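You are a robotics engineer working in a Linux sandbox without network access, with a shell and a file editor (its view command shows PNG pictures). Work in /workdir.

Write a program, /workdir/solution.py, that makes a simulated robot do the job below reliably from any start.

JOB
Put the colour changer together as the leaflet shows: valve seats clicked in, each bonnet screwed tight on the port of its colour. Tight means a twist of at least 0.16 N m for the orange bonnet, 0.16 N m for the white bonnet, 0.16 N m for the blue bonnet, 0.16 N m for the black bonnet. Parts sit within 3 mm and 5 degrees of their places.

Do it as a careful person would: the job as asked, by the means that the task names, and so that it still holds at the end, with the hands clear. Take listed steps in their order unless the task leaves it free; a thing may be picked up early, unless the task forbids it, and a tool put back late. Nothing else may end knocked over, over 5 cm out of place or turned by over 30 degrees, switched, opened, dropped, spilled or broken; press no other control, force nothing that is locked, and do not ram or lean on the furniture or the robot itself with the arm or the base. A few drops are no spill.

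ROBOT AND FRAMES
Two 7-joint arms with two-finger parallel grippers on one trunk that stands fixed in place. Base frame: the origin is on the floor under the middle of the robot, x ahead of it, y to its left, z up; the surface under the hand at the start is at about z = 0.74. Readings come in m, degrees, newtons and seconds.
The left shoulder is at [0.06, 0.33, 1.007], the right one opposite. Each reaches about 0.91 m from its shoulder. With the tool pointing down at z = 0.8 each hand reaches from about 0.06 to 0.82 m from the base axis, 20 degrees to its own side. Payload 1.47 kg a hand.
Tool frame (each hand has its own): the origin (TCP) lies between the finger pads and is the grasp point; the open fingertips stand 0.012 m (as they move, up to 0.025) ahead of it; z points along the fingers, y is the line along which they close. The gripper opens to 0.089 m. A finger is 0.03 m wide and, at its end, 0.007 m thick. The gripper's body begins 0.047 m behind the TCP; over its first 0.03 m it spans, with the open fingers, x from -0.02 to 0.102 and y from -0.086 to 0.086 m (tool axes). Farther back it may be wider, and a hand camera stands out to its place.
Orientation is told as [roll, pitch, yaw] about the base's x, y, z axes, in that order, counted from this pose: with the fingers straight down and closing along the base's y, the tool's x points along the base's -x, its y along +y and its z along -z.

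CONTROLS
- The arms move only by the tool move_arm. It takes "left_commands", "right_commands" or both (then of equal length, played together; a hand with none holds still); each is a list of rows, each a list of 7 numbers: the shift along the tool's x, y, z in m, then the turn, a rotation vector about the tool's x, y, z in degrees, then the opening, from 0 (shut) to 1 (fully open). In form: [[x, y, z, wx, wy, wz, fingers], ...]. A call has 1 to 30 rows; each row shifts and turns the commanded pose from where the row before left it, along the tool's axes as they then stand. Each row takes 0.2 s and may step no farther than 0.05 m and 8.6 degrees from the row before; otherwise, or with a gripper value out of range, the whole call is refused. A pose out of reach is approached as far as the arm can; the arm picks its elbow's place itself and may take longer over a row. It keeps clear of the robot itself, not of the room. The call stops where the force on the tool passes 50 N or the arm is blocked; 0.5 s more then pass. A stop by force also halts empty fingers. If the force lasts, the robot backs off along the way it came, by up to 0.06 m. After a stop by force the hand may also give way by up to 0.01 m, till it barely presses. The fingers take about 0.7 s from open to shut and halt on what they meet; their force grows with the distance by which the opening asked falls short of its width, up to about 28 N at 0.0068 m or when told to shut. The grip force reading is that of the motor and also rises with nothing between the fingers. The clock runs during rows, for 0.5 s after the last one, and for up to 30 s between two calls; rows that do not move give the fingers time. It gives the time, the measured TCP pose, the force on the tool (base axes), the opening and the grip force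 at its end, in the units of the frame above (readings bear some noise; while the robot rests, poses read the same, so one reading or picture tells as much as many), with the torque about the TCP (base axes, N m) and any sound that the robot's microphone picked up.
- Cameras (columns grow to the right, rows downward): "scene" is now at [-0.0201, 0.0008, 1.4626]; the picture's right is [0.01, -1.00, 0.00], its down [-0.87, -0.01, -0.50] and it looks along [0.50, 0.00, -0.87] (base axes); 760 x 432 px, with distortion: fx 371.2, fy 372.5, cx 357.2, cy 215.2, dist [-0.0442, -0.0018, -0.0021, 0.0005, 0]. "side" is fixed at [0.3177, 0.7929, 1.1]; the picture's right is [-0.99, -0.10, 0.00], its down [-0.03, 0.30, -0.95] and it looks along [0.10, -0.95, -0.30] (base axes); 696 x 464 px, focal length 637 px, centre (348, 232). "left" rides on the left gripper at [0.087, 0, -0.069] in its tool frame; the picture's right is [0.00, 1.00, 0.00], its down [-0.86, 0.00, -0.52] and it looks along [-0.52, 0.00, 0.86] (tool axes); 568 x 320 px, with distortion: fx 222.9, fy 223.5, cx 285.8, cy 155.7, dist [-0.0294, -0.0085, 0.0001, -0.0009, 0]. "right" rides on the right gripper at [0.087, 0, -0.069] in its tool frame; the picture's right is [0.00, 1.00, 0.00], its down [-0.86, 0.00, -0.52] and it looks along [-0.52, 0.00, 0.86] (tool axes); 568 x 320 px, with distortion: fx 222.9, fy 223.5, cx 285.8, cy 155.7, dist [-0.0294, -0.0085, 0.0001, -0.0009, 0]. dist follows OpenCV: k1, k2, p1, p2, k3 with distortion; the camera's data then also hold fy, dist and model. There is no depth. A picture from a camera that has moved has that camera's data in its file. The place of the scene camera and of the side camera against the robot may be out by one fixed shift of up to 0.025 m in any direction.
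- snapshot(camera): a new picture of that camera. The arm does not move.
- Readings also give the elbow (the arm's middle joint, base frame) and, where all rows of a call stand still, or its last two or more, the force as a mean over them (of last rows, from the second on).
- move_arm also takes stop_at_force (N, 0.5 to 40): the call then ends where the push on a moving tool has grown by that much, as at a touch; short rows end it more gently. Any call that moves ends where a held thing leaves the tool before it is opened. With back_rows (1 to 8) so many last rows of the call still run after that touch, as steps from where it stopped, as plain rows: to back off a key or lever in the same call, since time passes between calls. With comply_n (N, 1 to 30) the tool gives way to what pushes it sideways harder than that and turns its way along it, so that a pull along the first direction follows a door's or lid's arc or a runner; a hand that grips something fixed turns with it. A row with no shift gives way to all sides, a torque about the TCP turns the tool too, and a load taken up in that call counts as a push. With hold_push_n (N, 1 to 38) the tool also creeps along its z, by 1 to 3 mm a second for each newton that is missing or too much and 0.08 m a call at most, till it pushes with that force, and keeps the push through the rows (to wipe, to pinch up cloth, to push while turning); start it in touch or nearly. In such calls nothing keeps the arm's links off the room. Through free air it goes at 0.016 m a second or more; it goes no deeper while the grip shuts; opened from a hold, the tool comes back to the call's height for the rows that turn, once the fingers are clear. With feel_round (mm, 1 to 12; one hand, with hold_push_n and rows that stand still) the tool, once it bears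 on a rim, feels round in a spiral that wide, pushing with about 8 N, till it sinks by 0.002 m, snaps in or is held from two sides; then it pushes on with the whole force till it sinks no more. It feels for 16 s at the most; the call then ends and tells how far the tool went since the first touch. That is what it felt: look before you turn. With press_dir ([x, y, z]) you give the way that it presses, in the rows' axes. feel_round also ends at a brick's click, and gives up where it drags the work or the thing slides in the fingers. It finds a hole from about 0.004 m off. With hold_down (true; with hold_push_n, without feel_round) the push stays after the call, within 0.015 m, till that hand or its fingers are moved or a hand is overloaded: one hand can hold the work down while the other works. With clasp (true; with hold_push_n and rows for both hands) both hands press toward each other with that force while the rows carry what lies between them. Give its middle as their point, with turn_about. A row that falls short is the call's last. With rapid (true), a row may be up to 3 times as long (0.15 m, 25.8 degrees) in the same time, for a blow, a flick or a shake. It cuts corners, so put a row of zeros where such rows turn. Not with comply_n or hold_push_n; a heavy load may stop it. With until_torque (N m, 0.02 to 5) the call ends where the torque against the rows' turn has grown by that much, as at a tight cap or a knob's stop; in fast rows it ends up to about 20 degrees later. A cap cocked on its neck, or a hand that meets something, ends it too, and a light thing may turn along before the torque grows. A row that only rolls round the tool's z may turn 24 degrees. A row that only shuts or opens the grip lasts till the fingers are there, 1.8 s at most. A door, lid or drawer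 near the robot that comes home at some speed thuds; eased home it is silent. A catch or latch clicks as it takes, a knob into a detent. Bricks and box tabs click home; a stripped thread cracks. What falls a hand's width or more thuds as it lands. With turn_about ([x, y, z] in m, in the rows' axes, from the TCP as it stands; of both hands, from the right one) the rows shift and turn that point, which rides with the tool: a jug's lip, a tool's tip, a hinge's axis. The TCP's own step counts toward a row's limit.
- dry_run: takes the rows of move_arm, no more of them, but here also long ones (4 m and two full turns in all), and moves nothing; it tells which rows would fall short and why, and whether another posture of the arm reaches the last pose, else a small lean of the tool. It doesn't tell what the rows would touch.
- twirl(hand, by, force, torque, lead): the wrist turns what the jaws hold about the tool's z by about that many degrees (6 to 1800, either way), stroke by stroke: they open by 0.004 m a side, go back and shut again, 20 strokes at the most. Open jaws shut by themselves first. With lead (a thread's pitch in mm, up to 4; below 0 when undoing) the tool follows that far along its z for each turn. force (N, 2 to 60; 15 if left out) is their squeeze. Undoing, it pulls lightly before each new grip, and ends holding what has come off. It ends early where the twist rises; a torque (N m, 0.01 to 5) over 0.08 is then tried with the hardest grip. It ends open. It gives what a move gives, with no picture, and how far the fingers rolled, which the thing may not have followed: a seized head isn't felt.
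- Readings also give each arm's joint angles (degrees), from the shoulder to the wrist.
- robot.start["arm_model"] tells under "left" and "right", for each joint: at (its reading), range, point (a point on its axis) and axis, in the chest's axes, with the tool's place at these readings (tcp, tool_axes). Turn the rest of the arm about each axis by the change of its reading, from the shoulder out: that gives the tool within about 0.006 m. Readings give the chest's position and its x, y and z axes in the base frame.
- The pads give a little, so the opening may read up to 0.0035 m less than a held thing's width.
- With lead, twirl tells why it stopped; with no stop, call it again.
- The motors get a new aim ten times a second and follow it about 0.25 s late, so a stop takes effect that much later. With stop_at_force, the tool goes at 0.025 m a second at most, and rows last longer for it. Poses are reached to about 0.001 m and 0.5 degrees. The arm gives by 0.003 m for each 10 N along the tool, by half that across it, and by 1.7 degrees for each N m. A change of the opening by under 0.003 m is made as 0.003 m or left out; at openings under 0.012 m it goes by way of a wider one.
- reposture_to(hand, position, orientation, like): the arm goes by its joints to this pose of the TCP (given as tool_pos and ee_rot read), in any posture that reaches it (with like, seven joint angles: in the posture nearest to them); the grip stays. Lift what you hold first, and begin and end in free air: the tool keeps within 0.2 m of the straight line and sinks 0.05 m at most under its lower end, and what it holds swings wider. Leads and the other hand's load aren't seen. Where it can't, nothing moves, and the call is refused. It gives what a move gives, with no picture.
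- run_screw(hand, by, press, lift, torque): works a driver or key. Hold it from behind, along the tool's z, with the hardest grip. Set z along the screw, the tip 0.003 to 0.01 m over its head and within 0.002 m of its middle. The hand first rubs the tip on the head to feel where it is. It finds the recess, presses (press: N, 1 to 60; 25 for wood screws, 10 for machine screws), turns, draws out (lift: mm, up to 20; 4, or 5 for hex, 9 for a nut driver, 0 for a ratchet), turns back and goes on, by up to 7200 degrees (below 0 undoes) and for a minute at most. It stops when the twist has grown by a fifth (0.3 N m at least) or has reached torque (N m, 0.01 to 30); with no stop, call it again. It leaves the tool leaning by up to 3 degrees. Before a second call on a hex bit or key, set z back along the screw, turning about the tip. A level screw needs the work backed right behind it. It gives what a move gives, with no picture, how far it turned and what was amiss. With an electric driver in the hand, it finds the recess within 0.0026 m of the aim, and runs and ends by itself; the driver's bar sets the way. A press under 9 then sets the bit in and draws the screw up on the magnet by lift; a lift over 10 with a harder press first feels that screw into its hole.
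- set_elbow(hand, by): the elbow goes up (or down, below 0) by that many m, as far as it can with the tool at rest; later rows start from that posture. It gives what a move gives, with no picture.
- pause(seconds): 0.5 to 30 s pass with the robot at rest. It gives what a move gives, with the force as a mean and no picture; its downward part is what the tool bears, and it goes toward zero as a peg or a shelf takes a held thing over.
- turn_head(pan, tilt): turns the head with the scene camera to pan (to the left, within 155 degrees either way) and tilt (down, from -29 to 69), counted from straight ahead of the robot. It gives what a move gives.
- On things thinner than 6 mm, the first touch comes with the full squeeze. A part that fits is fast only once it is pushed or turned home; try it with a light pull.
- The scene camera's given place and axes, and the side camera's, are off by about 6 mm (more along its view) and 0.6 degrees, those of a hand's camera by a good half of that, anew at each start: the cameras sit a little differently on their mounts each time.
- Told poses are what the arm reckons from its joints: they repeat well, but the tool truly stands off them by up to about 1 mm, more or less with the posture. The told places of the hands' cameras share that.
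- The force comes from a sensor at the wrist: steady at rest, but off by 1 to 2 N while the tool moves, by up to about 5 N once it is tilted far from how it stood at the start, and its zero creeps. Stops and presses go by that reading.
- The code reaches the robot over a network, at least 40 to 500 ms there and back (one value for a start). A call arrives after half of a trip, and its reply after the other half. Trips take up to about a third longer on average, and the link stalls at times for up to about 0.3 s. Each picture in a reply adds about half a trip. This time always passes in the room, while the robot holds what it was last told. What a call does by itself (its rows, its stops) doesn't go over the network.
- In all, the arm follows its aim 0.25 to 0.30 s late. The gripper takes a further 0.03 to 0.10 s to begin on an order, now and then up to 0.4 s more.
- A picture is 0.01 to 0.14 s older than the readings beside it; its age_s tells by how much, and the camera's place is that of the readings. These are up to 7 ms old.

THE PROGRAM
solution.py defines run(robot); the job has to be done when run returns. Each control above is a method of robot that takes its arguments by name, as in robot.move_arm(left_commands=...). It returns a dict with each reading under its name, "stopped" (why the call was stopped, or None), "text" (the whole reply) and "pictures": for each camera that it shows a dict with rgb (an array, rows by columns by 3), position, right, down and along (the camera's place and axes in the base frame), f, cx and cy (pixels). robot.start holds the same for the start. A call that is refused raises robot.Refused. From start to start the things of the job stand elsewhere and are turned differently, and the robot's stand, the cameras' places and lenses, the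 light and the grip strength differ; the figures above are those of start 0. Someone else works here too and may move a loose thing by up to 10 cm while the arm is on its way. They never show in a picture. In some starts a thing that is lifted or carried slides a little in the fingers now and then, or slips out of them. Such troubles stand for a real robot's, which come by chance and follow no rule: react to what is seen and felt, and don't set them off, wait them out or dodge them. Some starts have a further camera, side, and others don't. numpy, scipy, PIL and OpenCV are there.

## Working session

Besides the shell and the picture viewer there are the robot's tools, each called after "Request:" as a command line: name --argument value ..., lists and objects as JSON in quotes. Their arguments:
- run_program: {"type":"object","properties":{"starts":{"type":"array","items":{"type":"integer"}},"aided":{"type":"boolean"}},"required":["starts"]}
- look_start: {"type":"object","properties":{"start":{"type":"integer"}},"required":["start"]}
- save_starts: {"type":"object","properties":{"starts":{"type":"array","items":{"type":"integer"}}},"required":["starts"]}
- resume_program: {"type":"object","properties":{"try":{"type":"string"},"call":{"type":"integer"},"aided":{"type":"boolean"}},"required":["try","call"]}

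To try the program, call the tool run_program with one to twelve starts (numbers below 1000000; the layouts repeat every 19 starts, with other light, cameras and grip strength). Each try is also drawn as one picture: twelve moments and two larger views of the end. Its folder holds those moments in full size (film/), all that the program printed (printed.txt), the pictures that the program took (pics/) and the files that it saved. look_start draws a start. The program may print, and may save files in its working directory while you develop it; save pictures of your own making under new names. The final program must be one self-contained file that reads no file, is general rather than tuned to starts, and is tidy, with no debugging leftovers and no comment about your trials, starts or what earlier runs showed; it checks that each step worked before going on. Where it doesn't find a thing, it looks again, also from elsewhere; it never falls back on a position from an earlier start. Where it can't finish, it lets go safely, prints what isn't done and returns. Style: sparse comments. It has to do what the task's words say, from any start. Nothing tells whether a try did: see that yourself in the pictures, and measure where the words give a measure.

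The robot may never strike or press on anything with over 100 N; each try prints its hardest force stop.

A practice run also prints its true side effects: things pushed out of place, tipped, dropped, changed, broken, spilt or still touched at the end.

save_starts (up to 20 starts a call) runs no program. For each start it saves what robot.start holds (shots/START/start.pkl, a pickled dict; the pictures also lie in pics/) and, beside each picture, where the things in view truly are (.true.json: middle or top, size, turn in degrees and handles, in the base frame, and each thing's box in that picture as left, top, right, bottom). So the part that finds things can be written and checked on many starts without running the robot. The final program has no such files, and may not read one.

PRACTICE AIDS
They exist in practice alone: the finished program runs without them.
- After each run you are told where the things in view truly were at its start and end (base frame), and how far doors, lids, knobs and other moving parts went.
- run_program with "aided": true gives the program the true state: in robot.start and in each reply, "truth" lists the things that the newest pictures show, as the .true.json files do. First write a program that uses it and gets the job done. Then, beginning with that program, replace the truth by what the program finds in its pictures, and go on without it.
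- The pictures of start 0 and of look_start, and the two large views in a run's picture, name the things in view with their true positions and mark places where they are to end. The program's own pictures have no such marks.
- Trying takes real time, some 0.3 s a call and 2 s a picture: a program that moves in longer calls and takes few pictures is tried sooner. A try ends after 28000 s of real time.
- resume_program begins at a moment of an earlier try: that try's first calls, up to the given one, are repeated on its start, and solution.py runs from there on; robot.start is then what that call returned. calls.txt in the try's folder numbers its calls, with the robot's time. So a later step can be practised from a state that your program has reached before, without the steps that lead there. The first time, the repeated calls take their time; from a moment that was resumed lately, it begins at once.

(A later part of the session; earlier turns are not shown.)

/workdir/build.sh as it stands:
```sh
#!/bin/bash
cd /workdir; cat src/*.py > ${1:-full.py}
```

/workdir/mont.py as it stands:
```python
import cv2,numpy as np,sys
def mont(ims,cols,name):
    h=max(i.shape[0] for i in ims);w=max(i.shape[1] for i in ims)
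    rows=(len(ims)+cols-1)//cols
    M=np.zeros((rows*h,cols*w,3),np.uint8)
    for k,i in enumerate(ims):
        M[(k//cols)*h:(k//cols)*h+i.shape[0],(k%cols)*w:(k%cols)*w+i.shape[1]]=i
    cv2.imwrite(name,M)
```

```bash
cd /workdir; cat src/80_steps.py; cat logw.py dev.py
```

```text
# ---------------------------------------------------------------- finding and handling parts

class Handler(Workplace):
    def nearest_arm(self, point):
        return min(self.arms, key=lambda arm: abs(arm.distance(point) - 0.42) + 0.15 * (arm.pose.place[2] > 1.0)
                   + (not 0.22 < arm.distance(point) < 0.7))

    def examine(self, arm, guess):
        """A part's pose from two opposite sides, however it rests; None where it isn't there."""
        world, kind = self.world, guess.kind
        along = np.degrees(np.arctan2(guess.axis[1], guess.axis[0])) - arm.bearing(guess.centre)
        rolls = sorted(np.array([along, along + 180]) % 360, key=lambda r: abs(r - arm.roll(arm.pose)))
        views = [self.look(arm, guess.centre, roll, 0.085, 0.03) for roll in rolls]
        world.update(views[-1], guess)
        return world.identify(views, guess)

    def locate(self, arm, part, roll=None):
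        """Makes sure of a part's pose with a hand's camera, and tells whether it is there."""
        self.calibrate(arm)
        seen = None
        if part.tilt < 10 and not part.doubtful:
            view = self.look(arm, part.centre, roll)
            self.world.update(view, part)
            seen = self.world.track(view, part)
        if seen is None or (seen.score < GOOD_MATCH and not part.sunk_to):
            seen = self.examine(arm, part)
        if seen is None:
            self.world.forget(part, phantom=True)
            return False
        part.centre, part.axis, part.sunk_to, part.doubtful = seen.centre, seen.axis, seen.sunk_to, False
        return True

    def confirm(self, guess):
        guess.doubtful = not guess.sunk_to
        try:
            return self.locate(self.nearest_arm(guess.centre), guess)
        except Setback:
            self.world.forget(guess, phantom=True)
            return False

    def look_for(self, kind, place, roll=None):
        """Looks round a place for a part, and tells whether it was found."""
        arm = self.nearest_arm(place)
        try:
            self.calibrate(arm)
            view = self.look(arm, place * [1, 1, 0] + UP * TABLE, roll, 0.15)
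        except Setback:
            return False
        for guess in sorted(self.world.detect(view, {kind: 3}, 0.2), key=lambda p: -p.merit):
            if np.linalg.norm(guess.centre - view.place) < 0.42:
                self.world.loose.append(guess)
                if self.confirm(guess):
                    return True
        return False

    def find(self, kind):
        """Searches where a part was last, then from the head, then all over the bench."""
        world = self.world
        last = world.last_seen.get(kind)
        for rolls in ((120, 300), (210, 30)):
            world.phantoms = []
            if last is not None and any(self.look_for(kind, last, roll) for roll in rolls):
                return
            known = list(world.loose)
            self.survey()
            if any(self.confirm(p) for p in list(world.loose) if p.kind is kind and p not in known):
                return
            cells = np.concatenate([world.bare_cells, [world.manifold.port(port) for port in PORTS]])
            middle = world.manifold.centre if last is None else last
            cells = cells[np.argsort(np.linalg.norm(cells - middle, axis=1))]
            while len(cells):
                if self.look_for(kind, cells[0], rolls[0]):
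                    return
                cells = cells[np.linalg.norm(cells - cells[0], axis=1) > 0.14]
        raise GiveUp(f"a {kind.name} is nowhere to be seen")

    def prepare(self, kind, port):
        """The next move toward fitting a part, checked from close by with the hand that is to make it."""
        world, checked = self.world, None
        for _ in range(10):
            for other in (kind, *KINDS):
                while world.unfound(other) > 0:
                    self.find(other)
            parts = sorted((p for p in world.loose if p.kind is kind), key=lambda p: (
                not checked or p is not checked[1], np.linalg.norm(p.centre - world.manifold.port(port))))
            move = next(filter(None, (self.planner.plan(part, port) for part in parts)), None)
            if move is None and checked:
                move = self.planner.make_room(parts[0], port)
            arm, part = (move.arm, move.part) if move else (self.nearest_arm(parts[0].centre), parts[0])
            if checked == (arm, part):
                if move:
                    return move
                part.doubtful = True
                break
            checked = (arm, part) if self.locate(arm, part, arm.roll(move.take) if move else None) else None
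        raise Setback(f"there is no way to take the {kind.name}")

    def pick(self, move):
        arm, part = move.arm, move.part
        arm.opening = move.opening
        self.hover(arm, move.take)
        if arm.lower(move.take, 5):
            part.doubtful = not part.sunk_to
            raise Setback(f"the fingers met something on their way down to the {part.kind.name}")
        arm.settle_at(move.take, 0.8 * MM)
        arm.set_fingers(0)
        width = arm.width
        if not -4 * MM < width - move.grip.width < 2 * MM:
            arm.set_fingers(move.opening)
            self.world.forget(part)
            raise Setback(f"the fingers shut to {width / MM:.0f} mm instead of on the {part.kind.name}")
        self.world.forget(part)
        arm.held = move.grip
        arm.lift(0.035 if part.sunk_to else 0.015, 0.01)

    def check_grip(self, arm):
        """Looks at the held part, and takes over its place in the fingers."""
        grip, pose, view = arm.held, arm.pose, self.hand_picture(arm)
        view.shadowed = grip.kind is not SPRING
        expected = grip.part(pose)
        expected.score = view.score(expected)
        shifted, turned = (refine(expected, [view], (5, 3, 2, 1.5), free, pose.axes) for free in (0, 1))
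        seen = max((1.0, expected), (0.97, shifted), (0.8, turned), key=lambda s: s[0] * s[1].score)[1]
        arm.held = replace(grip, centre=(seen.centre - pose.place) @ pose.axes, axis=seen.axis @ pose.axes)

    def let_go(self, arm):
        arm.set_fingers(arm.held.width + 7 * MM)
        arm.lift(0.05, 0.015)

    def set_down(self, arm, put, drop=0.0):
        grip = arm.held
        self.hover(arm, put)
        touched = arm.lower(put.raised(0 if drop else -4 * MM), 3, 0.011)
        if touched and arm.pose.place[2] > put.place[2] + 6 * MM:
            arm.lift(0.03)
            raise Setback(f"something is in the way of the {grip.kind.name}")
        self.let_go(arm)
        self.world.loose.append(grip.part(put.raised(-drop)))

    def recover(self, move):
        """Leaves both hands empty and clear of the work."""
        for arm in self.arms:
            if arm.held:
                try:
                    self.set_down(arm, arm.held.pose(move.part, move.take.axes[:, 1]))
                    self.world.loose[-1].sunk_to = move.part.sunk_to
                except Setback:
                    arm.set_fingers(move.opening)
            elif arm.opening < arm.width - 3 * MM:
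                arm.set_fingers(arm.width + 7 * MM)
            if arm.pose.place[2] < 0.95:
                arm.lift(0.05)
            if arm.lost:
                self.world.last_seen[arm.lost.kind], arm.lost = arm.lost.centre, None


# ---------------------------------------------------------------- the job

STEPS = ([(kind, port) for kind in (SEAT, NEEDLE, SPRING) for port in ("orange", "white", "blue")]
         + [(STRAINER, "black")] + [(kind, port) for port, kind in BONNETS.items()])
THREAD_PITCH = 1.5 * MM
THREAD_LENGTH = 5 * MM
TIGHT = 0.225       # N m, with a margin over the 0.16 that is asked for


class Job(Handler):
    def enter(self, move, port):
        """Brings the held part into or over its port, and tells its height over home."""
        arm, kind = move.arm, move.grip.kind
        home, entry, inside = self.world.home(kind, port), entry_height(kind), release_height(kind) + 1.5 * MM
        in_front = self.world.manifold.axes @ [-0.075, 0, 0]
        self.hover(arm, move.put.shifted(in_front + UP * (arm.pose.place[2] - move.put.place[2])))
        for _ in range(3):
            self.check_grip(arm)
            goal = arm.held.pose(home, move.put.axes[:, 1])
            self.hover(arm, goal.raised(entry))
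            arm.lower(goal.raised(move.short or -1.5 * MM), 4, entry + 6 * MM - move.short)
            for _ in range(2):
                before = arm.pose.place - goal.place
                if before[2] < inside or np.linalg.norm(before[:2]) > 5 * MM:
                    break
                arm.press(8, feel_round=5)
                if arm.pose.place[2] - goal.place[2] > before[2] - 1.5 * MM:
                    break
            off = arm.pose.place - goal.place
            if -4 * MM < off[2] < inside and np.linalg.norm(off[:2]) < 6.5 * MM:
                return off[2]
            arm.lift(entry + 0.025)
        raise Setback(f"the {kind.name} does not go into the {port} port")

    def fell_home(self, kind, port):
        """Whether a part that was lost over its port shows there."""
        home, last = self.world.home(kind, port), self.world.last_seen.get(kind)
        if self.world.unfound(kind) <= 0 or last is None or np.linalg.norm((last - home.centre)[:2]) > 0.03:
            return False
        arm = self.fitter(kind, port)
        home.sunk_to = TABLE + MOUTHS.get(kind, 0) * MM * (kind is not SPRING)
        seen = refine(home, [self.look(arm, home.centre, roll, 0.085, 0.03) for roll in (120, 300)], free=0.3)
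        return seen.score > 0.25 and seen.tilt < 12 and np.linalg.norm((seen.centre - home.centre)[:2]) < 3.5 * MM

    def fitter(self, kind, port):
        arm = min(self.planner.fitters(kind, port) or self.arms, key=lambda a: a.pose.place[2])
        self.calibrate(arm)
        return arm

    def feel_top(self, arm, kind, port, force=0):
        """How far a part's top stands over its fitted height, after a push with the shut fingertips."""
        top = self.world.home(kind, port).at(kind.half / MM) + UP * fingertip(0)
        rolls = sorted([np.clip(arm.roll(arm.pose), 25, 335), *range(30, 331, 15)],
                       key=lambda r: abs(r - arm.roll(arm.pose)))
        poses = (Pose(top, pointing_down(arm.bearing(top) + roll)) for roll in rolls)
        pose = next((p for p in poses if self.planner.room(p.raised(0.004), 0) > 0 and arm.posture(p) is not None), None)
        if pose is None:
            raise Setback(f"the {arm.side} hand can't reach the {port} port from above")
        arm.set_fingers(0)
        self.hover(arm, pose.raised(0.02))
        if arm.lower(pose.raised(-4 * MM), 3, 0.012) and force:
            arm.press(force, 15)
        height = arm.pose.place[2] - top[2]
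        arm.lift(0.06 if force else 0.03)
        return height

    def settle_part(self, arm, kind, port):
        """Makes sure by touch that a part is home, and presses on it while its seat hasn't clicked."""
        height = None
        for _ in range(3):
            unclicked = arm.clicks[-1:] == ["pop"] or (kind is SEAT and not arm.clicks)
            if height is not None and (height < -3 * MM or (height < 2 * MM and not unclicked)):
                break
            height = self.feel_top(arm, kind, port, 37 if unclicked else 0 if height is None else 8)
        return height

    def grasp_bonnet(self, arm, kind, port, height, roll):
        """Takes a bonnet on its thread afresh, with the wrist rolled for a stroke."""
        home = self.world.home(kind, port)
        place = home.centre + UP * (height + grips(kind)[0].centre[2])
        goal = Pose(place, pointing_down(arm.bearing(place) + roll))
        arm.set_fingers(0.046)
        if np.linalg.norm(arm.pose.place - place) < 8 * MM:
            arm.follow(arm.glide(arm.pose, goal))
            arm.raise_elbow()
        else:
            self.hover(arm, goal)
            if arm.lower(goal, 5):
                raise Setback(f"the fingers met something on their way down to the {kind.name}")
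        arm.settle_at(goal)
        arm.set_fingers(0)
        if abs(arm.width - 2 * kind.radius) > 4 * MM:
            self.unfit(kind, port, "is not between the fingers")

    def turn_bonnet(self, arm, kind, port, height, degrees):
        """Turns a bonnet stroke by stroke till it binds, and tells how far it went."""
        turned, sense = 0.0, np.sign(degrees)
        while turned < abs(degrees):
            left = float(np.clip(height - sense * THREAD_PITCH * turned / 360, 0, THREAD_LENGTH))
            self.grasp_bonnet(arm, kind, port, left, 180 + 145 * sense)
            start = arm.roll(arm.pose)
            steps = [10] * 29 if left > 2.4 * MM or sense < 0 else [10] * 14 + [5] * 30 if left > 1.6 * MM else [5] * 58
            rows = [[0, 0, sense * step * THREAD_PITCH / 360, 0, 0, sense * step, 0] for step in steps]
            reply = arm.send(rows, until_torque=0.08 if sense > 0 else 0.5)
            turned += abs(start - arm.roll(arm.pose))
            if reply["stopped"]:
                break
        arm.set_fingers(0.046)
        arm.lift(0.05, 0.015)
        return turned

    def tighten(self, arm, kind, port):
        """Turns in small steps till the wrist feels the twist at rest, and tells whether it did."""
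        self.grasp_bonnet(arm, kind, port, 0, 300)
        arm.send(arm.still(3))
        zero = arm.twist
        for _ in range(40):
            step = 3 if arm.twist - zero < TIGHT - 0.03 else 2
            arm.send([[0, 0, 0, 0, 0, step, 0]] + arm.still(3))
            if arm.twist - zero > TIGHT:
                break
        twist = arm.twist - zero
        arm.set_fingers(0.046)
        arm.lift(0.05, 0.015)
        return twist > TIGHT - 0.035

    def screw_on(self, arm, kind, port, height):
        for _ in range(4):
            turned = self.turn_bonnet(arm, kind, port, height, 360 * (height / THREAD_PITCH + 1))
            height = self.feel_top(arm, kind, port)
            if not -3 * MM < height < 9 * MM:
                break
            if height < 2 * MM and self.tighten(arm, kind, port):
                return height
            if height >= 2 * MM:
                self.turn_bonnet(arm, kind, port, height, -min(turned, 720) - 90)
                height = self.feel_top(arm, kind, port, 8)
            height = max(height, 0.0)
        else:
            raise Setback(f"the {kind.name} does not screw down tight")
        return height

    def unfit(self, kind, port, reason):
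        self.world.fitted[port].remove(kind)
        self.world.last_seen[kind] = self.world.home(kind, port).centre + self.world.manifold.axes @ [-0.035, 0, 0]
        raise Setback(f"the {kind.name} {reason}")

    def advance(self, kind, port):
        """Makes the next move toward fitting a part, and tells whether the part is now home."""
        world, height, sure = self.world, THREAD_LENGTH, False
        self.move = None
        if kind in world.fitted[port]:
            arm = self.fitter(kind, port)
        elif self.fell_home(kind, port):
            world.fitted[port].append(kind)
            return False
        else:
            self.move = move = self.prepare(kind, port)
            arm = move.arm
            self.pick(move)
            if not move.into_port:
                self.check_grip(arm)
                self.set_down(arm, arm.held.pose(move.grip.part(move.put), move.put.axes[:, 1]), move.short)
                return False
            arm.clicks = []
            height = self.enter(move, port)
            world.fitted[port].append(kind)
            if kind in MOUTHS:
                self.let_go(arm)
            sure = kind is not SEAT and move.grip.slant == 0 and abs(height) < 2 * MM and not arm.clicks
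        if kind not in MOUTHS:
            height = self.screw_on(arm, kind, port, height)
        elif not sure:
            height = self.settle_part(arm, kind, port)
        if abs(height) > 2.5 * MM:
            self.unfit(kind, port, f"is felt {height / MM:.0f} mm off its height")
        return True

    def fit(self, kind, port):
        for _ in range(14):
            try:
                if self.advance(kind, port):
                    return
            except Setback as trouble:
                print(f"Setback with the {kind.name} for the {port} port: {trouble}")
                self.recover(self.move)
        raise GiveUp(f"the {kind.name} could not be fitted")

    def withdraw(self):
        for action in (lambda: self.recover(self.move), *(functools.partial(self.park, arm) for arm in self.arms)):
            try:
                action()
            except (Setback, self.robot.Refused) as trouble:
                print(f"While clearing the hands: {trouble}")


def run(robot):
    job, left = Job(robot), list(STEPS)
    try:
        job.survey()
        while left:
            job.fit(*left[0])
            left.pop(0)
        print("The colour changer is put together.")
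    except (GiveUp, Setback, robot.Refused) as trouble:
        print(f"Stopped: {trouble}. Not done: " + ", ".join(f"{kind.name} ({port} port)" for kind, port in left))
    job.withdraw()


# ======== dev wrapper (not part of the solution)
import pickle,time,traceback,sys,re
np.set_printoptions(precision=1,suppress=True,linewidth=200)
_run=run
DROP={}; DROPLEN=.3; LAST=99
#OPT
del STEPS[LAST:]
def run(robot):
    rng=np.random.default_rng(int(robot.start['pictures']['scene']['rgb'].sum())); D=[]; LOG=open('log.txt','w'); st={'t':0,'job':None,'truth':None}
    def log(*a): print(f"{st['t']:.0f}",*a,file=LOG,flush=True)
    def caller(): return '/'.join(f.name for f in traceback.extract_stack()[:-2] if hasattr(Job,f.name) and f.name not in('assemble','fit','picture','hand_picture','hover','go'))
    class R:
        def __getattr__(s,n): return getattr(robot,n)
        def snapshot(s,camera):
            r=robot.snapshot(camera=camera); J=st['job']; a=[x for x in J.arms if x.side==camera]; pic=dict(r['pictures'][camera])
            pic['rgb']=cv2.imencode('.png',pic['rgb'])[1]; st['truth']=r.get('truth')
            D.append(dict(cam=camera,tag=caller(),t=st['t'],pic=pic,truth=r.get('truth'),world=pickle.dumps(wstate(J.world)),
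              **(dict(p=a[0].pose.place,R=a[0].pose.axes,w=a[0].width,err=a[0].mount_error,held=a[0].held and (a[0].held.kind.name,a[0].held.centre,a[0].held.axis)) if a else {})))
            log(f'PIC{len(D)-1}',caller()); return r
        def move_arm(s,**k):
            side='left' if 'left_commands' in k else 'right'; arm=[a for a in st['job'].arms if a.side==side][0]; rows=k[side+'_commands']
            if arm.held and st.get('grip') is None: st['grip']=1; st['fuse']=rng.uniform(.02,DROPLEN) if rng.uniform()<DROP.get(arm.held.kind.name.split()[-1],0) else 9e9
            if not arm.held: st['grip']=None
            if arm.held and len(k)==1:
                for i,row in enumerate(rows):
                    st['fuse']-=np.linalg.norm(row[:3])
                    if st['fuse']<0:
                        st['fuse']=9e9; o=arm.held.width/.089+.09; robot.move_arm(**{side+'_commands':rows[:i+1]+[[0]*6+[o]]*3}); k={side+'_commands':[[0]*7]}; log('TESTDROP'); break
            r=robot.move_arm(**k); st['t']=r['time_s']
            if caller().endswith('tighten'): st.setdefault('tw',[]).append(r[side+'_wrist_torque'][2])
            o={a:b for a,b in k.items() if 'commands' not in a and a!='press_dir'}
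            if o or r['stopped'] or r.get('heard'):
                x=[f'{kk[-22:]}={v}' for kk,v in r.items() if 'touch' in kk or 'reach' in kk or 'felt' in kk or 'feel' in kk]
                log(' ',caller().split('/')[-1],side[0],*[f'{a[:5]}={b}' for a,b in o.items()],np.array(r[side+'_tool_pos'])*1000,'F',np.array(r[side+'_ft_force']),'tz',r[side+'_wrist_torque'][2],'w',r[side+'_gripper_width'],re.sub(r'stopped in row|\([a-z]* hand\)|; the commanded.*|the force on the tool changed by as much as was asked|and bears again, or is held from two sides','',str(r['stopped'] or ''))[:110],r.get('heard') or '',*x)
            return r
        def set_elbow(s,**k):
            a=[a for a in st['job'].arms if a.side==k['hand']][0]; r=robot.set_elbow(**k); log('ELBOW',a.joints[2],r[k['hand']+'_joint angles'][2],(r[k['hand']+'_tool_pos']-a.pose.place)*1000,round(r['time_s']-st['t'],1),r['stopped'] or ''); st['t']=r['time_s']; return r
        def dry_run(s,**k):
            r=robot.dry_run(**k)
            if 'every row' not in r['text']: log('DRY',r['text'][:200])
            return r
        def reposture_to(s,**k):
            log('REPOSTURE',k['hand'])
            try: return robot.reposture_to(**k)
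            except robot.Refused as e: log('REF',e); raise
    def wstate(W):
        f=lambda x: x and (x.centre,x.yaw)
        return dict(manifold=f(W.manifold),leaflet=f(W.leaflet),stand=f(W.stand),edge=W.bench_edge,loose=[(p.kind.name,p.centre,p.axis,p.sunk_to) for p in W.loose],fitted={k:[x.name for x in v] for k,v in W.fitted.items()})
    def terr(p):
        T=[t for t in st['truth'] or [] if t['name']==p.kind.name]
        if not T: return ''
        t=min(T,key=lambda t:np.linalg.norm(t['centre']-p.centre)); return f"err {(p.centre-t['centre'])*1000} tilt {p.tilt:.0f}/{t['tilt']}"
    def desc(x):
        if isinstance(x,Part): return f'<{x.kind.name} {x.centre*1000} t{x.tilt:.0f} s{x.score:.2f} {terr(x)}>'
        if isinstance(x,Move): return f'<move {x.arm.side} sl{x.grip.slant} L{int(x.grip.lengthwise)} op{x.opening*1000:.0f} port{int(x.into_port)} short{x.short*1000:.0f} c{x.cost:.1f} roll {x.arm.roll(x.take):.0f}>{x.arm.roll(x.put):.0f} put{x.put.place*1000} {desc(x.part)}>'
        if isinstance(x,Kind): return x.name
        if isinstance(x,(tuple,list)): return ' '.join(map(desc,x))
        if isinstance(x,(float,np.floating)): return f'{x:.4f}'
        return str(x) if isinstance(x,(str,bool,type(None))) else ''
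    def wrap(obj,name,after=None):
        f=getattr(obj,name)
        def g(*a,**k):
            try: r=f(*a,**k)
            except Exception as e: log('EXC',name,repr(e)); raise
            log(name,after(r,*a) if after else desc(r)); return r
        setattr(obj,name,g)
    init=Job.__init__
    def ini(s,r): init(s,r); st['job']=s
    Job.__init__=ini
    for n in ('prepare','examine','enter','feel_top','turn_bonnet','fell_home'): wrap(Job,n)
    wrap(Job,'fit',lambda r,s,k,p:f'DONE {k.name} {p}')
    wrap(Job,'survey',lambda r,s:' '.join(f'{p.kind.name.split()[-1][:3]}{p.score:.2f}' for p in s.world.loose)+f' {s.world.manifold.centre*1000}')
    wrap(Job,'check_grip',lambda r,s,a:desc(a.held.part(a.pose)))
    wrap(World,'detect'); wrap(Job,'tighten',lambda r,*a:f"{r} {st.pop('tw',[])}")
    wrap(World,'forget',lambda r,s,p,*a:desc(p)+caller()) if 0 else 0
    wrap(sys.modules[__name__] if __name__ in sys.modules and hasattr(sys.modules[__name__],'end_shade') else type('x',(),{'end_shade':0}),'end_shade')
    try: _run(R())
    except Exception: traceback.print_exc(file=sys.stdout); log(traceback.format_exc())
    finally:
        log('END cpu',time.process_time()); pickle.dump(D,open('data.pkl','wb'))
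import os,pickle,glob,json,time
os.system('/workdir/build.sh')
from full import *
from mont import mont
np.set_printoptions(precision=4,suppress=True,linewidth=200)
BY={k.name:k for k in KINDS}
def tpart(t):
    k=BY[t['name']]; c=np.array(t['centre'],float)
    ax=UP.copy() if t['tilt']<20 else -heading(t['yaw'])
    return Part(k,c,ax)
def data(s): return pickle.load(open(f'/workdir/runs/014_start{s}/data.pkl','rb'))
def mkview(pic):
    return View(pic,bench_colour(pic['rgb']))
COL={ANY:(255,0,255),HOLE:(0,0,255),WHITE:(0,255,0),BLACK:(255,255,0),STEEL:(255,128,0),ORANGE:(0,255,0),BLUE:(0,255,0),YELLOW:(255,0,0),BENCH:(0,255,0)}
def crop(v,centre,outs,half=0.035,size=256,text=''):
    uv=v.pixels(centre); k=size/2/(half/v.pixel_size(centre))
    A=np.array([[k,0,size/2-k*uv[0]],[0,k,size/2-k*uv[1]]])
    im=cv2.warpAffine(v.rgb[...,::-1].copy(),A,(size,size),flags=cv2.INTER_CUBIC)
    for o in outs:
        for p,c,d in zip(v.pixels(o.points),o.inner,o.outer):
            q=A@[*p,1]; cv2.circle(im,(int(round(q[0])),int(round(q[1]))),1,COL[HOLE if d==HOLE else c],-1)
    cv2.putText(im,text,(2,12),0,.42,(0,0,255)); return im
RUNS=['016_start0']+[f'017_start{s}' for s in (2,3,5,8,11,14)]
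def drops(r): return pickle.load(open(f'/workdir/runs/{r}/data.pkl','rb'))
def hview(d):
    v=mkview(d['pic'])
    if d.get('err') is not None: v.mount(d['err'])
    if 'w' in d:
        for (low, high), side in itertools.product(finger_boxes(d['w']), (1, -1)):
            corners = box_corners(np.subtract(low, [MM, 0.5 * MM, MM]), np.add(high, MM))
            v.cover(v.clear, Pose(d['p'],d['R']).world(corners * [1, side, 1]), 0)
    return v
def world_of(D):
    v=mkview(D[0]['pic']); W=World(); m=find_manifold(v); m=settle(v,ring_outline,m,(2,1.5),(.02,.02,.02,.05))
    tm=np.array([min((.488,.538,.588,.638),key=lambda a:abs(a-m.centre[0])),min((-.04,.01,.06,.11),key=lambda a:abs(a-m.centre[1])),BLOCK_TOP])
    if any(d.get('err') is not None for d in D):
        d=[d for d in D if d['tag']=='cal'][1]; q=scan(mkview(d['pic']),ring_outline,m,.04,(0,),5.2).centre; tm[1]=min((-.04,.01,.06,.11),key=lambda a:abs(a-q[1]))
    sh=tm-m.centre; v.place=v.place+sh; W.manifold=Fixture(tm,0.); W.take_survey(v); return W,v,sh
def judge(v,found,T,tag,ims,stat,far=.3,tol=.008):
    if not T: return
    TT=[t for t in T if t['name'] in BY]; used=set()
    for t in TT:
        c=np.array(t['centre']); k=BY[t['name']]
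        m=[p for p in found if p.kind is k and np.linalg.norm(p.centre-c)<tol]
        if m:
            p=m[0]; used.add(id(p)); tl=min(p.tilt,180-p.tilt)-min(t['tilt'],180-t['tilt']) if k is SPRING or 'bonn' in k.name else p.tilt-t['tilt']
            if abs(tl)<25: stat.setdefault(k.name.split()[-1]+' ok',[]).append(p.score); continue
            why='pose'
        else:
            pts=part_points(Part(k,c,UP),.008)
            if np.linalg.norm(c-v.place)>far or lookup(v.clear,v.pixels(pts)).min()<.5: continue
            why='miss'
        stat.setdefault(k.name.split()[-1]+' '+why,[]).append(0)
        near=[p for p in found if np.linalg.norm(p.centre-c)<.03]
        ims.append(crop(v,c,[v.outline_of(p) for p in near],.04,150,f'{tag} {why} {k.name.split()[-1][:3]}{t["tilt"]}'))
    for p in found:
        if id(p) not in used and np.linalg.norm(p.centre-v.place)<far and not any(t['name']==p.kind.name and np.linalg.norm(p.centre-t['centre'])<.03 for t in TT):
            stat.setdefault(p.kind.name.split()[-1]+' false',[]).append(p.score)
            ims.append(crop(v,p.centre,[v.outline_of(p)],.04,150,f'{tag} F {p.kind.name.split()[-1][:3]}{p.score:.2f}'))
def report(stat):
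    for k in sorted(stat): print(k,len(stat[k]),np.percentile(stat[k],[0,10,50,90]).round(2) if max(stat[k]) else '')
def rdata(r):
    D=pickle.load(open(glob.glob(f'/workdir/runs/{r}*/data.pkl')[0],'rb'))
    return D
def dview(d):
    d=dict(d); d['pic']=dict(d['pic'],rgb=cv2.imdecode(d['pic']['rgb'],1)); return hview(d)
def dworld(d):
    w=pickle.loads(d['world']); W=World(); f=lambda x: x and Fixture(*x)
    W.manifold,W.leaflet,W.stand,W.bench_edge=f(w['manifold']),f(w['leaflet']),f(w['stand']),w['edge']
    W.loose=[Part(BY[n],c,a,0,s) for n,c,a,s in w['loose']]; W.fitted={k:[BY[n] for n in v] for k,v in w['fitted'].items()}; return W
```

```bash
cd /workdir; cut -c1-260 runs/020_start1/log.txt | grep -v '^[0-9]* PIC' | head -150
```

```text
0 ELBOW -30.1 -9.1 [ 0.  -0.2 -0.3] 1.4 
11 detect <orange bonnet [369.6  76.1 757.5] t90 s0.76 err [-11.4  10.1   0.5] tilt 90/90> <blue bonnet [540.2  -2.2 757.5] t90 s0.75 err [-8.8  8.8 -0.5] tilt 90/90> <black bonnet [425.  315.3 757.5] t90 s0.67 err [-12.   10.3   0.5] tilt 90/90> <valve spring
11 survey bon0.76 bon0.75 bon0.67 spr0.61 bon0.56 spr0.51 nee0.65 spr0.44 str0.46 nee0.35 nee0.33 sea0.46 sea0.41 sea0.41 [627.4 120.2 788. ]
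11 fell_home False
11 ELBOW -25.7 -16.3 [-0.4 -0.3 -0.5] 7.2 
34 ELBOW -20.5 -20.5 [-0.1  0.   0.5] 1.5 
39 ELBOW -31.1 -22.1 [-0.1 -0.2  0. ] 1.7 
44 ELBOW -33.6 -25.5 [-0.1 -0.1  0. ] 1.9 
55 prepare <move left sl0 L0 op34 port1 short0 c0.6 roll 60>57 put[638.4 203.4 829. ] <valve seat [521.5 206.3 752.3] t0 s0.46 err [0.5 0.3 0.3] tilt 0/0>>
64   pick l stop_=5 [521.7 206.5 782. ] F [-0.2 -0.2  0.3] tz 0.0 w 0.034  
68 check_grip <valve seat [563.2 203.  767.3] t0 s0.00 err [0.2 0.  0.3] tilt 0/0>
76   enter l stop_=4 [638.3 203.5 831.5] F [-0.4 -0.1  0.6] tz 0.01 w 0.0211  16 :  
76 enter 0.0025
85   feel_top l stop_=3 [638.7 203.1 837.9] F [-0.1 -0.1  0.2] tz 0.0 w 0.0  13 :  
88   feel_top l hold_=37 [638.9 202.8 836.7] F [-18.9   4.   37.5] tz -0.02 w 0.0  snap
90 feel_top 0.0004
90 fit DONE valve seat orange
90 fell_home False
94 prepare <move left sl0 L0 op34 port1 short0 c0.9 roll 63>63 put[638.7 141.4 829. ] <valve seat [411.6 215.6 752.3] t0 s0.41 err [0.6 0.6 0.3] tilt 0/0>>
103   pick l stop_=5 [412.2 215.  780.7] F [ 0.  -0.1  0. ] tz 0.0 w 0.0337  
108 TESTDROP
113 EXC enter Setback('the valve seat slipped out of the left hand')
114 fell_home False
117 detect <valve seat [486.7 184.4 752. ] t0 s0.30 err [-1.3 -3.6  1. ] tilt 0/90> <valve seat [498.2  74.1 761.7] t90 s0.26 err [  10.2 -113.9   10.7] tilt 90/90> <valve seat [438.6  69.9 761.7] t90 s0.21 err [ -49.4 -118.1   10.7] tilt 90/90>
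127 examine <valve seat [488.1 188.3 750.7] t90 s0.29 err [ 0.1  0.3 -0.3] tilt 90/90>
135 detect <piston needle [489.4  60.8 772.1] t0 s0.43 err [1.4 0.8 0.1] tilt 0/0>
139 ELBOW 20.2 20.3 [ 0.  -0.2 -0.5] 3.3 
147 ELBOW -32.4 -11.1 [-0.1  0.1  0.1] 1.5 
171 ELBOW -28.7 -19.6 [ 0.2 -0.3 -0.2] 1.8 
184 examine <valve seat [487.9 187.9 750. ] t90 s0.32 err [-0.1 -0.1 -1. ] tilt 90/90>
184 prepare <move right sl80 L0 op34 port1 short0 c2.1 roll 276>217 put[634.2 122.8 823.1] <valve seat [487.9 187.9 750. ] t90 s0.30 err [-0.1 -0.1 -1. ] tilt 90/90>>
184 ELBOW 28.2 19.8 [-0.5 -0.3  0.1] 4.1 
196   pick r stop_=5 [468.9 199.9 768.1] F [-0.1 -0.2  0.7] tz 0.02 w 0.034  
206 check_grip <valve seat [564.8 141.4 823.5] t0 s0.00 err [-0.2  0.4 -0.5] tilt 0/1>
206 ELBOW 74.9 27.4 [-0.4 -0.6 -0.9] 3.0 
218   enter r stop_=4 [633.6 123.5 832.8] F [ 0.4  1.1 -0.6] tz 0.12 w 0.0211  11 :  
221   enter r hold_=8 feel_=5 [633.6 124.4 825.5] F [0.4 1.2 0.7] tz 0.14 w 0.0211  10 : it sank    since the first touch=[-0.0003, 0.0007, -0.0079]
221 enter 0.0015
224 EXC feel_top Setback("the right hand can't reach the white port from above")
228 ELBOW 21.5 13.0 [ 0.1 -0.2 -0.2] 1.3 
245   feel_top l stop_=3 [638.6 141.1 838. ] F [-0.3  0.   0.7] tz -0.01 w 0.0  12 :  
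249   feel_top l hold_=37 [638.9 141.2 836.6] F [-18.8   6.8  36.6] tz 0.01 w 0.0  snap
251 feel_top 0.0003
251 fit DONE valve seat white
251 fell_home False
254 prepare <move left sl0 L0 op34 port1 short0 c0.6 roll 123>128 put[639.   79.4 829. ] <valve seat [ 457.6 -114.3  752.3] t0 s0.41 err [0.6 0.7 0.3] tilt 0/0>>
254 ELBOW 21.5 21.5 [0.2 0.3 1. ] 1.8 
264   pick l stop_=5 [ 458.6 -114.   782.1] F [ 0.  -0.3  0.1] tz -0.02 w 0.0337  
269 TESTDROP
272 EXC enter Setback('the valve seat slipped out of the left hand')
274 fell_home False
274 ELBOW 22.1 22.0 [0.1 0.  0. ] 1.0 
277 detect <valve seat [ 458.7 -114.7  752. ] t0 s0.46 err [0.7 0.3 0. ] tilt 0/0> <valve seat [439.5 -67.  751.9] t0 s0.21 err [-18.5  48.   -0.1] tilt 0/0>
277 ELBOW 23.0 23.0 [0.3 0.1 0.1] 1.9 
281 ELBOW 31.7 22.2 [ 0.3 -0.2  0.5] 1.7 
289 examine <valve seat [ 458.4 -114.7  752.2] t0 s0.38 err [0.4 0.3 0.2] tilt 0/0>
292 prepare <move left sl0 L0 op34 port1 short0 c0.6 roll 243>248 put[639.   79.4 829. ] <valve seat [ 458.4 -114.4  752. ] t0 s0.46 err [0.4 0.6 0. ] tilt 0/0>>
300   pick l stop_=5 [ 457.4 -114.   781.4] F [-0.5 -0.1  0.2] tz -0.01 w 0.0337  
308 check_grip <valve seat [563.   79.4 813.8] t0 s0.00 err [ 0.   0.4 -1.2] tilt 0/0>
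308 ELBOW -20.2 -20.2 [1.4 0.8 0.1] 1.6 
317   enter l stop_=4 [638.8  78.9 839.8] F [0.  0.2 0.6] tz 0.0 w 0.0218  12 :  
325   enter l hold_=8 feel_=5 [636.9  79.5 831.1] F [ 0.7 -0.3  0.8] tz -0.01 w 0.0211  10 : it sank    since the first touch=[-0.0013, 0.0008, 0.0001]
325 enter 0.0009
329 ELBOW -21.0 -21.0 [0. 0. 0.] 1.1 
338   feel_top l stop_=3 [639.6  78.7 837.8] F [-0.2 -0.3  0.7] tz -0.02 w 0.0  13 :  
342   feel_top l hold_=37 [640.7  78.5 836.8] F [-18.3   5.7  37.1] tz -0.02 w 0.0  snap
343 feel_top 0.0005
343 fit DONE valve seat blue
343 fell_home False
346 prepare <move left sl0 L0 op34 port1 short0 c1.1 roll 272>267 put[638.4 203.4 838.5] <piston needle [488.4  60.5 771.9] t0 s0.43 err [ 0.4  0.5 -0.1] tilt 0/0>>
346 ELBOW -22.7 -22.7 [0.5 0.  0. ] 1.8 
353   pick l stop_=5 [487.9  59.8 799.7] F [0.1 0.  0. ] tz -0.01 w 0.034  
359 ELBOW -20.9 -20.9 [ 0.1 -0.2 -0.2] 1.1 
362 check_grip <piston needle [562.6 203.7 831.5] t1 s0.00 err [ 0.6 -0.3  0.5] tilt 1/0>
362 ELBOW -30.5 -30.5 [ 0.1  0.4 -0.4] 1.6 
374   enter l stop_=4 [638.6 203.6 839.3] F [-0.4 -0.2  0.4] tz -0.01 w 0.0229  22 :  
374 enter 0.0006
377 fit DONE piston needle orange
377 fell_home False
377 ELBOW -28.0 -11.4 [ 0.  -0.2 -0.1] 1.5 
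386 prepare <move left sl0 L0 op34 port1 short0 c1.2 roll 171>168 put[638.7 141.4 838.5] <piston needle [492.2  11.9 771.9] t0 s0.35 err [ 0.2  0.9 -0.1] tilt 0/0>>
394   pick l stop_=5 [492.  12. 801.] F [-0.3 -0.4  0.4] tz -0.03 w 0.034  
399 check_grip <piston needle [563.9 141.8 823.5] t0 s0.00 err [0.9 0.8 0.5] tilt 0/1>
399 TESTDROP
403 EXC enter Setback('the piston needle slipped out of the left hand')
414 fell_home False
421 detect <piston needle [727.  402.1 751.3] t92 s0.24 err [ 88.  199.1 -58.7] tilt 92/0>
433 examine None
433 ELBOW -24.1 -16.4 [ 0.2 -0.6  0.1] 2.0 
439 detect 
444 detect <piston needle [716.2 158.2 749.5] t65 s0.43 err [ 74.2  19.2 -72.5] tilt 65/19>
444 survey bon0.76 bon0.75 bon0.67 spr0.61 bon0.56 spr0.51 spr0.44 str0.46 nee0.33 nee0.43 [638.9 110.4 788.2]
444 ELBOW -29.3 -21.6 [ 0.   0.1 -0.2] 3.6 
463 examine None
463 ELBOW 25.9 11.3 [0.2 0.2 0.3] 2.2 
469 detect 
474 detect <piston needle [667.4 451.7 749.5] t65 s0.22 err [ 28.4 248.7 -60.5] tilt 65/0> <piston needle [590.8 446.3 756. ] t135 s0.28 err [-48.2 243.3 -54. ] tilt 135/0>
485 examine None
485 ELBOW -38.0 -19.2 [-0.1 -0.2  0.1] 2.4 
491 ELBOW -33.7 -21.1 [ 0.4 -0.5  0.7] 1.8 
499 examine None
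504 detect <piston needle [518.8 449.1 749.5] t65 s0.33 err [-120.2  246.1  -60.5] tilt 65/0> <piston needle [652.3 448.3 749.5] t65 s0.30 err [ 13.3 245.3 -60.5] tilt 65/0> <piston needle [499.8 448.9 749.5] t65 s0.25 err [-139.2  245.9  -60.5] tilt 65/0>
504 ELBOW 24.0 24.0 [ 0.1  0.  -0.1] 2.4 
509 detect 
515 detect <piston needle [715.9 461.8 751.3] t92 s0.24 err [ 76.9 258.8 -58.7] tilt 92/0> <piston needle [567.7 395.  751.3] t92 s0.24 err [-71.3 192.  -58.7] tilt 92/0>
515 ELBOW 25.3 25.3 [ 0.3 -0.4  0. ] 2.3 
520 ELBOW -74.1 -73.9 [0.5 0.5 0.1] 1.1 
523 REPOSTURE right
530 detect <piston needle [562.4 452.3 751.3] t92 s0.30 err [-76.6 249.3 -58.7] tilt 92/0>
539 detect 
544 detect 
544 ELBOW 31.2 31.3 [0.  0.5 0.2] 1.7 
550 detect <piston needle [714.7 439.3 749.5] t65 s0.26 err [ 75.7 236.3 -60.5] tilt 65/0> <piston needle [491.2 456.5 751.3] t92 s0.24 err [-147.8  253.5  -58.7] tilt 92/0> <piston needle [463.3 455.3 749.5] t65 s0.21 err [-175.7  252.3  -60.5] tilt 65/0>
562 examine None
562 ELBOW -24.7 -15.5 [-0.4  0.9  0.5] 2.2 
574 examine None
583 examine None
594 detect 
594 ELBOW 28.9 19.1 [0.  0.3 0.2] 1.7 
600 detect <piston needle [509.3 453.7 749.5] t65 s0.21 err [-129.7  250.7  -60.5] tilt 65/0>
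612 examine None
612 ELBOW -21.1 -21.1 [ 0.  -0.1  0. ] 2.2 
620 detect 
624 detect 
629 detect <piston needle [590.3 453.  749.5] t65 s0.32 err [-48.7 250.  -60.5] tilt 65/0>
643 examine None
643 ELBOW 20.9 20.9 [ 0.1 -0.2  0.1] 2.1 
651 detect 
651 ELBOW 41.6 18.6 [ 0.  -0.5  0.2] 3.5 
659 detect <piston needle [720.1 157.7 751.3] t92 s0.42 err [ 78.1  18.7 -70.7] tilt 92/19>
659 survey bon0.76 bon0.75 bon0.67 spr0.61 bon0.56 spr0.51 spr0.44 str0.46 nee0.33 nee0.42 [638.9 110.4 788.2]
673 examine None
676 detect 
680 detect 
685 detect <piston needle [439.5 449.8 749.5] t65 s0.27 err [-199.5  246.8  -60.5] tilt 65/0> <piston needle [645.3 162.3 804.3] t135 s0.31 err [  3.3  23.3 -17.7] tilt 135/19>
693 ELBOW -30.8 -22.8 [-0.1  0.5 -0.5] 1.6 
701 examine None
706 detect <piston needle [366.9 455.3 751.3] t92 s0.20 err [-272.1  252.3  -58.7] tilt 92/0>
710 detect <piston needle [429.1 453.  749.5] t65 s0.31 err [-209.9  250.   -60.5] tilt 65/0> <piston needle [416.8 450.9 749.5] t65 s0.23 err [-222.2  247.9  -60.5] tilt 65/0>
724 examine None
734 examine None
737 ELBOW -22.7 -11.7 [ 0.1  0.  -0.5] 1.4 
745 detect 
756 detect 
761 detect <piston needle [370.7 449.6 749.5] t65 s0.21 err [-268.3  246.6  -60.5] tilt 65/0>
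765 detect 
769 detect 
774 detect 
778 detect 
783 detect 
```

```bash
cd /workdir; grep -E 'tighten (True|False)|turn_bonnet [0-9]|ELBOW|REF|DRY|EXC|END' runs/020_start6/log.txt | cut -c1-260 | head -70; cat runs/020_start6/printed.txt; ls runs
```

```text
5 ELBOW -50.9 -16.5 [0.  0.1 0.1] 1.5 
11 ELBOW -29.2 -21.3 [ 0.  -0.2 -0.2] 7.1 
40 ELBOW -22.6 -22.5 [-0.1 -0.1  0. ] 1.4 
62 EXC enter Setback('the valve seat slipped out of the left hand')
131 ELBOW 32.7 32.6 [0.2 0.1 0. ] 1.4 
139 ELBOW 31.8 31.7 [ 0.  -0.2 -0.1] 1.0 
168 ELBOW 30.9 30.9 [0.2 0.3 0.3] 1.4 
175 ELBOW 28.0 27.9 [ 0.1 -0.1 -0.1] 1.0 
204 ELBOW 32.0 32.0 [0.2 0.  0.2] 1.4 
216 ELBOW 32.2 32.2 [-0.1 -0.2  0. ] 1.0 
219 ELBOW 24.5 24.5 [-0.2  0.1 -0.5] 1.2 
233 ELBOW 22.0 22.0 [-0.1 -0.1 -0.2] 1.1 
236 ELBOW 33.2 33.2 [0.1 0.1 0.1] 1.4 
248 ELBOW 31.4 13.4 [ 0.1 -0.3  0.5] 1.2 
295 ELBOW 20.8 20.8 [ 0.3  0.2 -0.2] 1.4 
307 ELBOW 23.5 23.4 [-0.1  0.1 -0.3] 0.9 
325 ELBOW 24.7 24.7 [0.1 0.5 0. ] 1.4 
334 ELBOW 21.1 21.1 [ 0.2  0.1 -0.4] 1.0 
351 ELBOW 24.3 24.4 [0.2 0.2 0.4] 1.3 
362 ELBOW 23.6 23.5 [ 0.   0.  -0.5] 1.0 
391 EXC enter Setback('the paint strainer slipped out of the left hand')
398 ELBOW 23.9 23.9 [-0.1 -0.1  0.4] 1.2 
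404 ELBOW 46.5 25.5 [ 0.1 -0.1 -0.1] 5.8 
414 ELBOW -29.2 -21.3 [-0.6 -0.6 -0.3] 1.1 
437 ELBOW -25.1 -25.1 [ 0.1 -0.3  0.1] 1.4 
524 ELBOW 23.5 13.1 [-2.3  1.6 -0.4] 1.2 
529 ELBOW 30.5 18.2 [-0.2 -0.4 -0.4] 1.7 
557 ELBOW 55.2 23.6 [-0.2 -0.2 -0.2] 1.4 
582 ELBOW 23.7 2.2 [-0.1  0.2 -0.1] 1.2 
652 turn_bonnet 1058.8065
653 ELBOW -31.2 -23.6 [0.  0.1 0.1] 1.2 
664 ELBOW -22.9 -22.9 [0. 0. 0.] 1.0 
686 tighten True [-0.01, 0.14, 0.19, 0.19, 0.24, 0.0, 0.0]
764 ELBOW 20.6 20.6 [-0.1  0.2 -0.3] 1.4 
779 EXC enter Setback('the white bonnet slipped out of the right hand')
794 ELBOW 26.8 26.8 [-0.1  0.2  0.1] 1.7 
798 ELBOW 25.9 25.9 [0.7 0.4 0. ] 1.2 
805 ELBOW 44.1 28.7 [-0.2  0.1  0. ] 1.9 
815 ELBOW 32.3 32.3 [ 0.1 -0.1  0. ] 1.7 
820 ELBOW 21.5 21.5 [-0.3  0.   0.1] 1.2 
857 ELBOW 24.1 24.1 [0.1 0.  0. ] 1.6 
862 ELBOW 21.1 21.1 [-0.1 -0.1  0. ] 1.6 
866 ELBOW 36.7 36.8 [-0.1  0.   0.1] 1.2 
918 ELBOW -26.0 -26.0 [-0.1  0.3 -0.4] 1.7 
923 ELBOW -22.3 -22.3 [ 0.   0.1 -0.1] 1.2 
942 ELBOW 27.0 27.0 [0. 0. 0.] 1.1 
978 ELBOW 40.9 31.4 [ 0.2  0.1 -0.4] 1.5 
982 ELBOW 27.2 27.2 [-0.1  0.7  0.3] 1.1 
989 ELBOW 56.8 40.7 [0.3 0.  0.3] 2.3 
1049 ELBOW 37.6 27.8 [0.  0.1 0.1] 1.1 
1072 ELBOW 28.5 6.8 [ 0.5 -0.2  0. ] 1.3 
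1135 turn_bonnet 1056.9513
1136 ELBOW -24.7 -24.7 [0. 0. 0.] 0.9 
1146 ELBOW -23.8 -23.8 [-0.1  0.   0. ] 0.9 
1171 tighten True [0.0, 0.12, 0.12, 0.17, 0.21, 0.22, 0.27, 0.02, 0.01]
1176 ELBOW -37.1 -24.7 [-0.1 -0.3  0. ] 1.2 
1190 ELBOW -21.8 -21.7 [-0.1 -0.8 -0.6] 2.3 
1207 ELBOW -31.4 -31.4 [ 0.1  0.  -0.1] 1.2 
1220 ELBOW -33.5 -28.1 [-0.1  0.  -0.5] 1.2 
1224 ELBOW -32.3 -32.3 [-0.1  0.  -0.1] 1.4 
1236 ELBOW -31.4 -31.4 [ 0.1 -0.2 -0.2] 1.0 
1255 ELBOW -44.4 -11.6 [-0.3  0.5 -0.1] 1.4 
1342 turn_bonnet 1061.3391
1372 tighten True [-0.03, 0.16, 0.2, -0.01, -0.01]
1380 ELBOW 20.7 20.6 [ 0.  -0.2  0. ] 1.1 
1383 ELBOW 20.7 20.7 [ 0.1 -0.1  0.2] 2.5 
1395 ELBOW 21.2 21.2 [0.7 0.  0.8] 1.3 
1430 ELBOW 31.5 31.5 [ 0.1 -0.1 -0.1] 1.3 
1443 ELBOW -96.7 -115.8 [ 0.6 -0.2  0.7] 1.7 
1478 ELBOW -30.8 -24.0 [0.1 0.  0.1] 1.1 
Setback with the valve seat for the orange port: the valve seat slipped out of the left hand
Setback with the paint strainer for the black port: the paint strainer slipped out of the left hand
Setback with the white bonnet for the white port: the white bonnet slipped out of the right hand
Setback with the white bonnet for the white port: the white bonnet slipped out of the left hand
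The colour changer is put together.
002_start4
003_start0
004_start0
005_start0
006_start0
007_start0
008_start0
009_start0
010_start0
011_start0
012_start0
013_start0
014_start1
014_start2
014_start3
014_start4
014_start5
014_start6
014_start7
014_start8
015_start4
016_start0
017_start11
017_start14
017_start2
017_start3
017_start5
017_start8
018_start0
019_start0
019_start2
019_start5
020_start1
020_start3
020_start6
```

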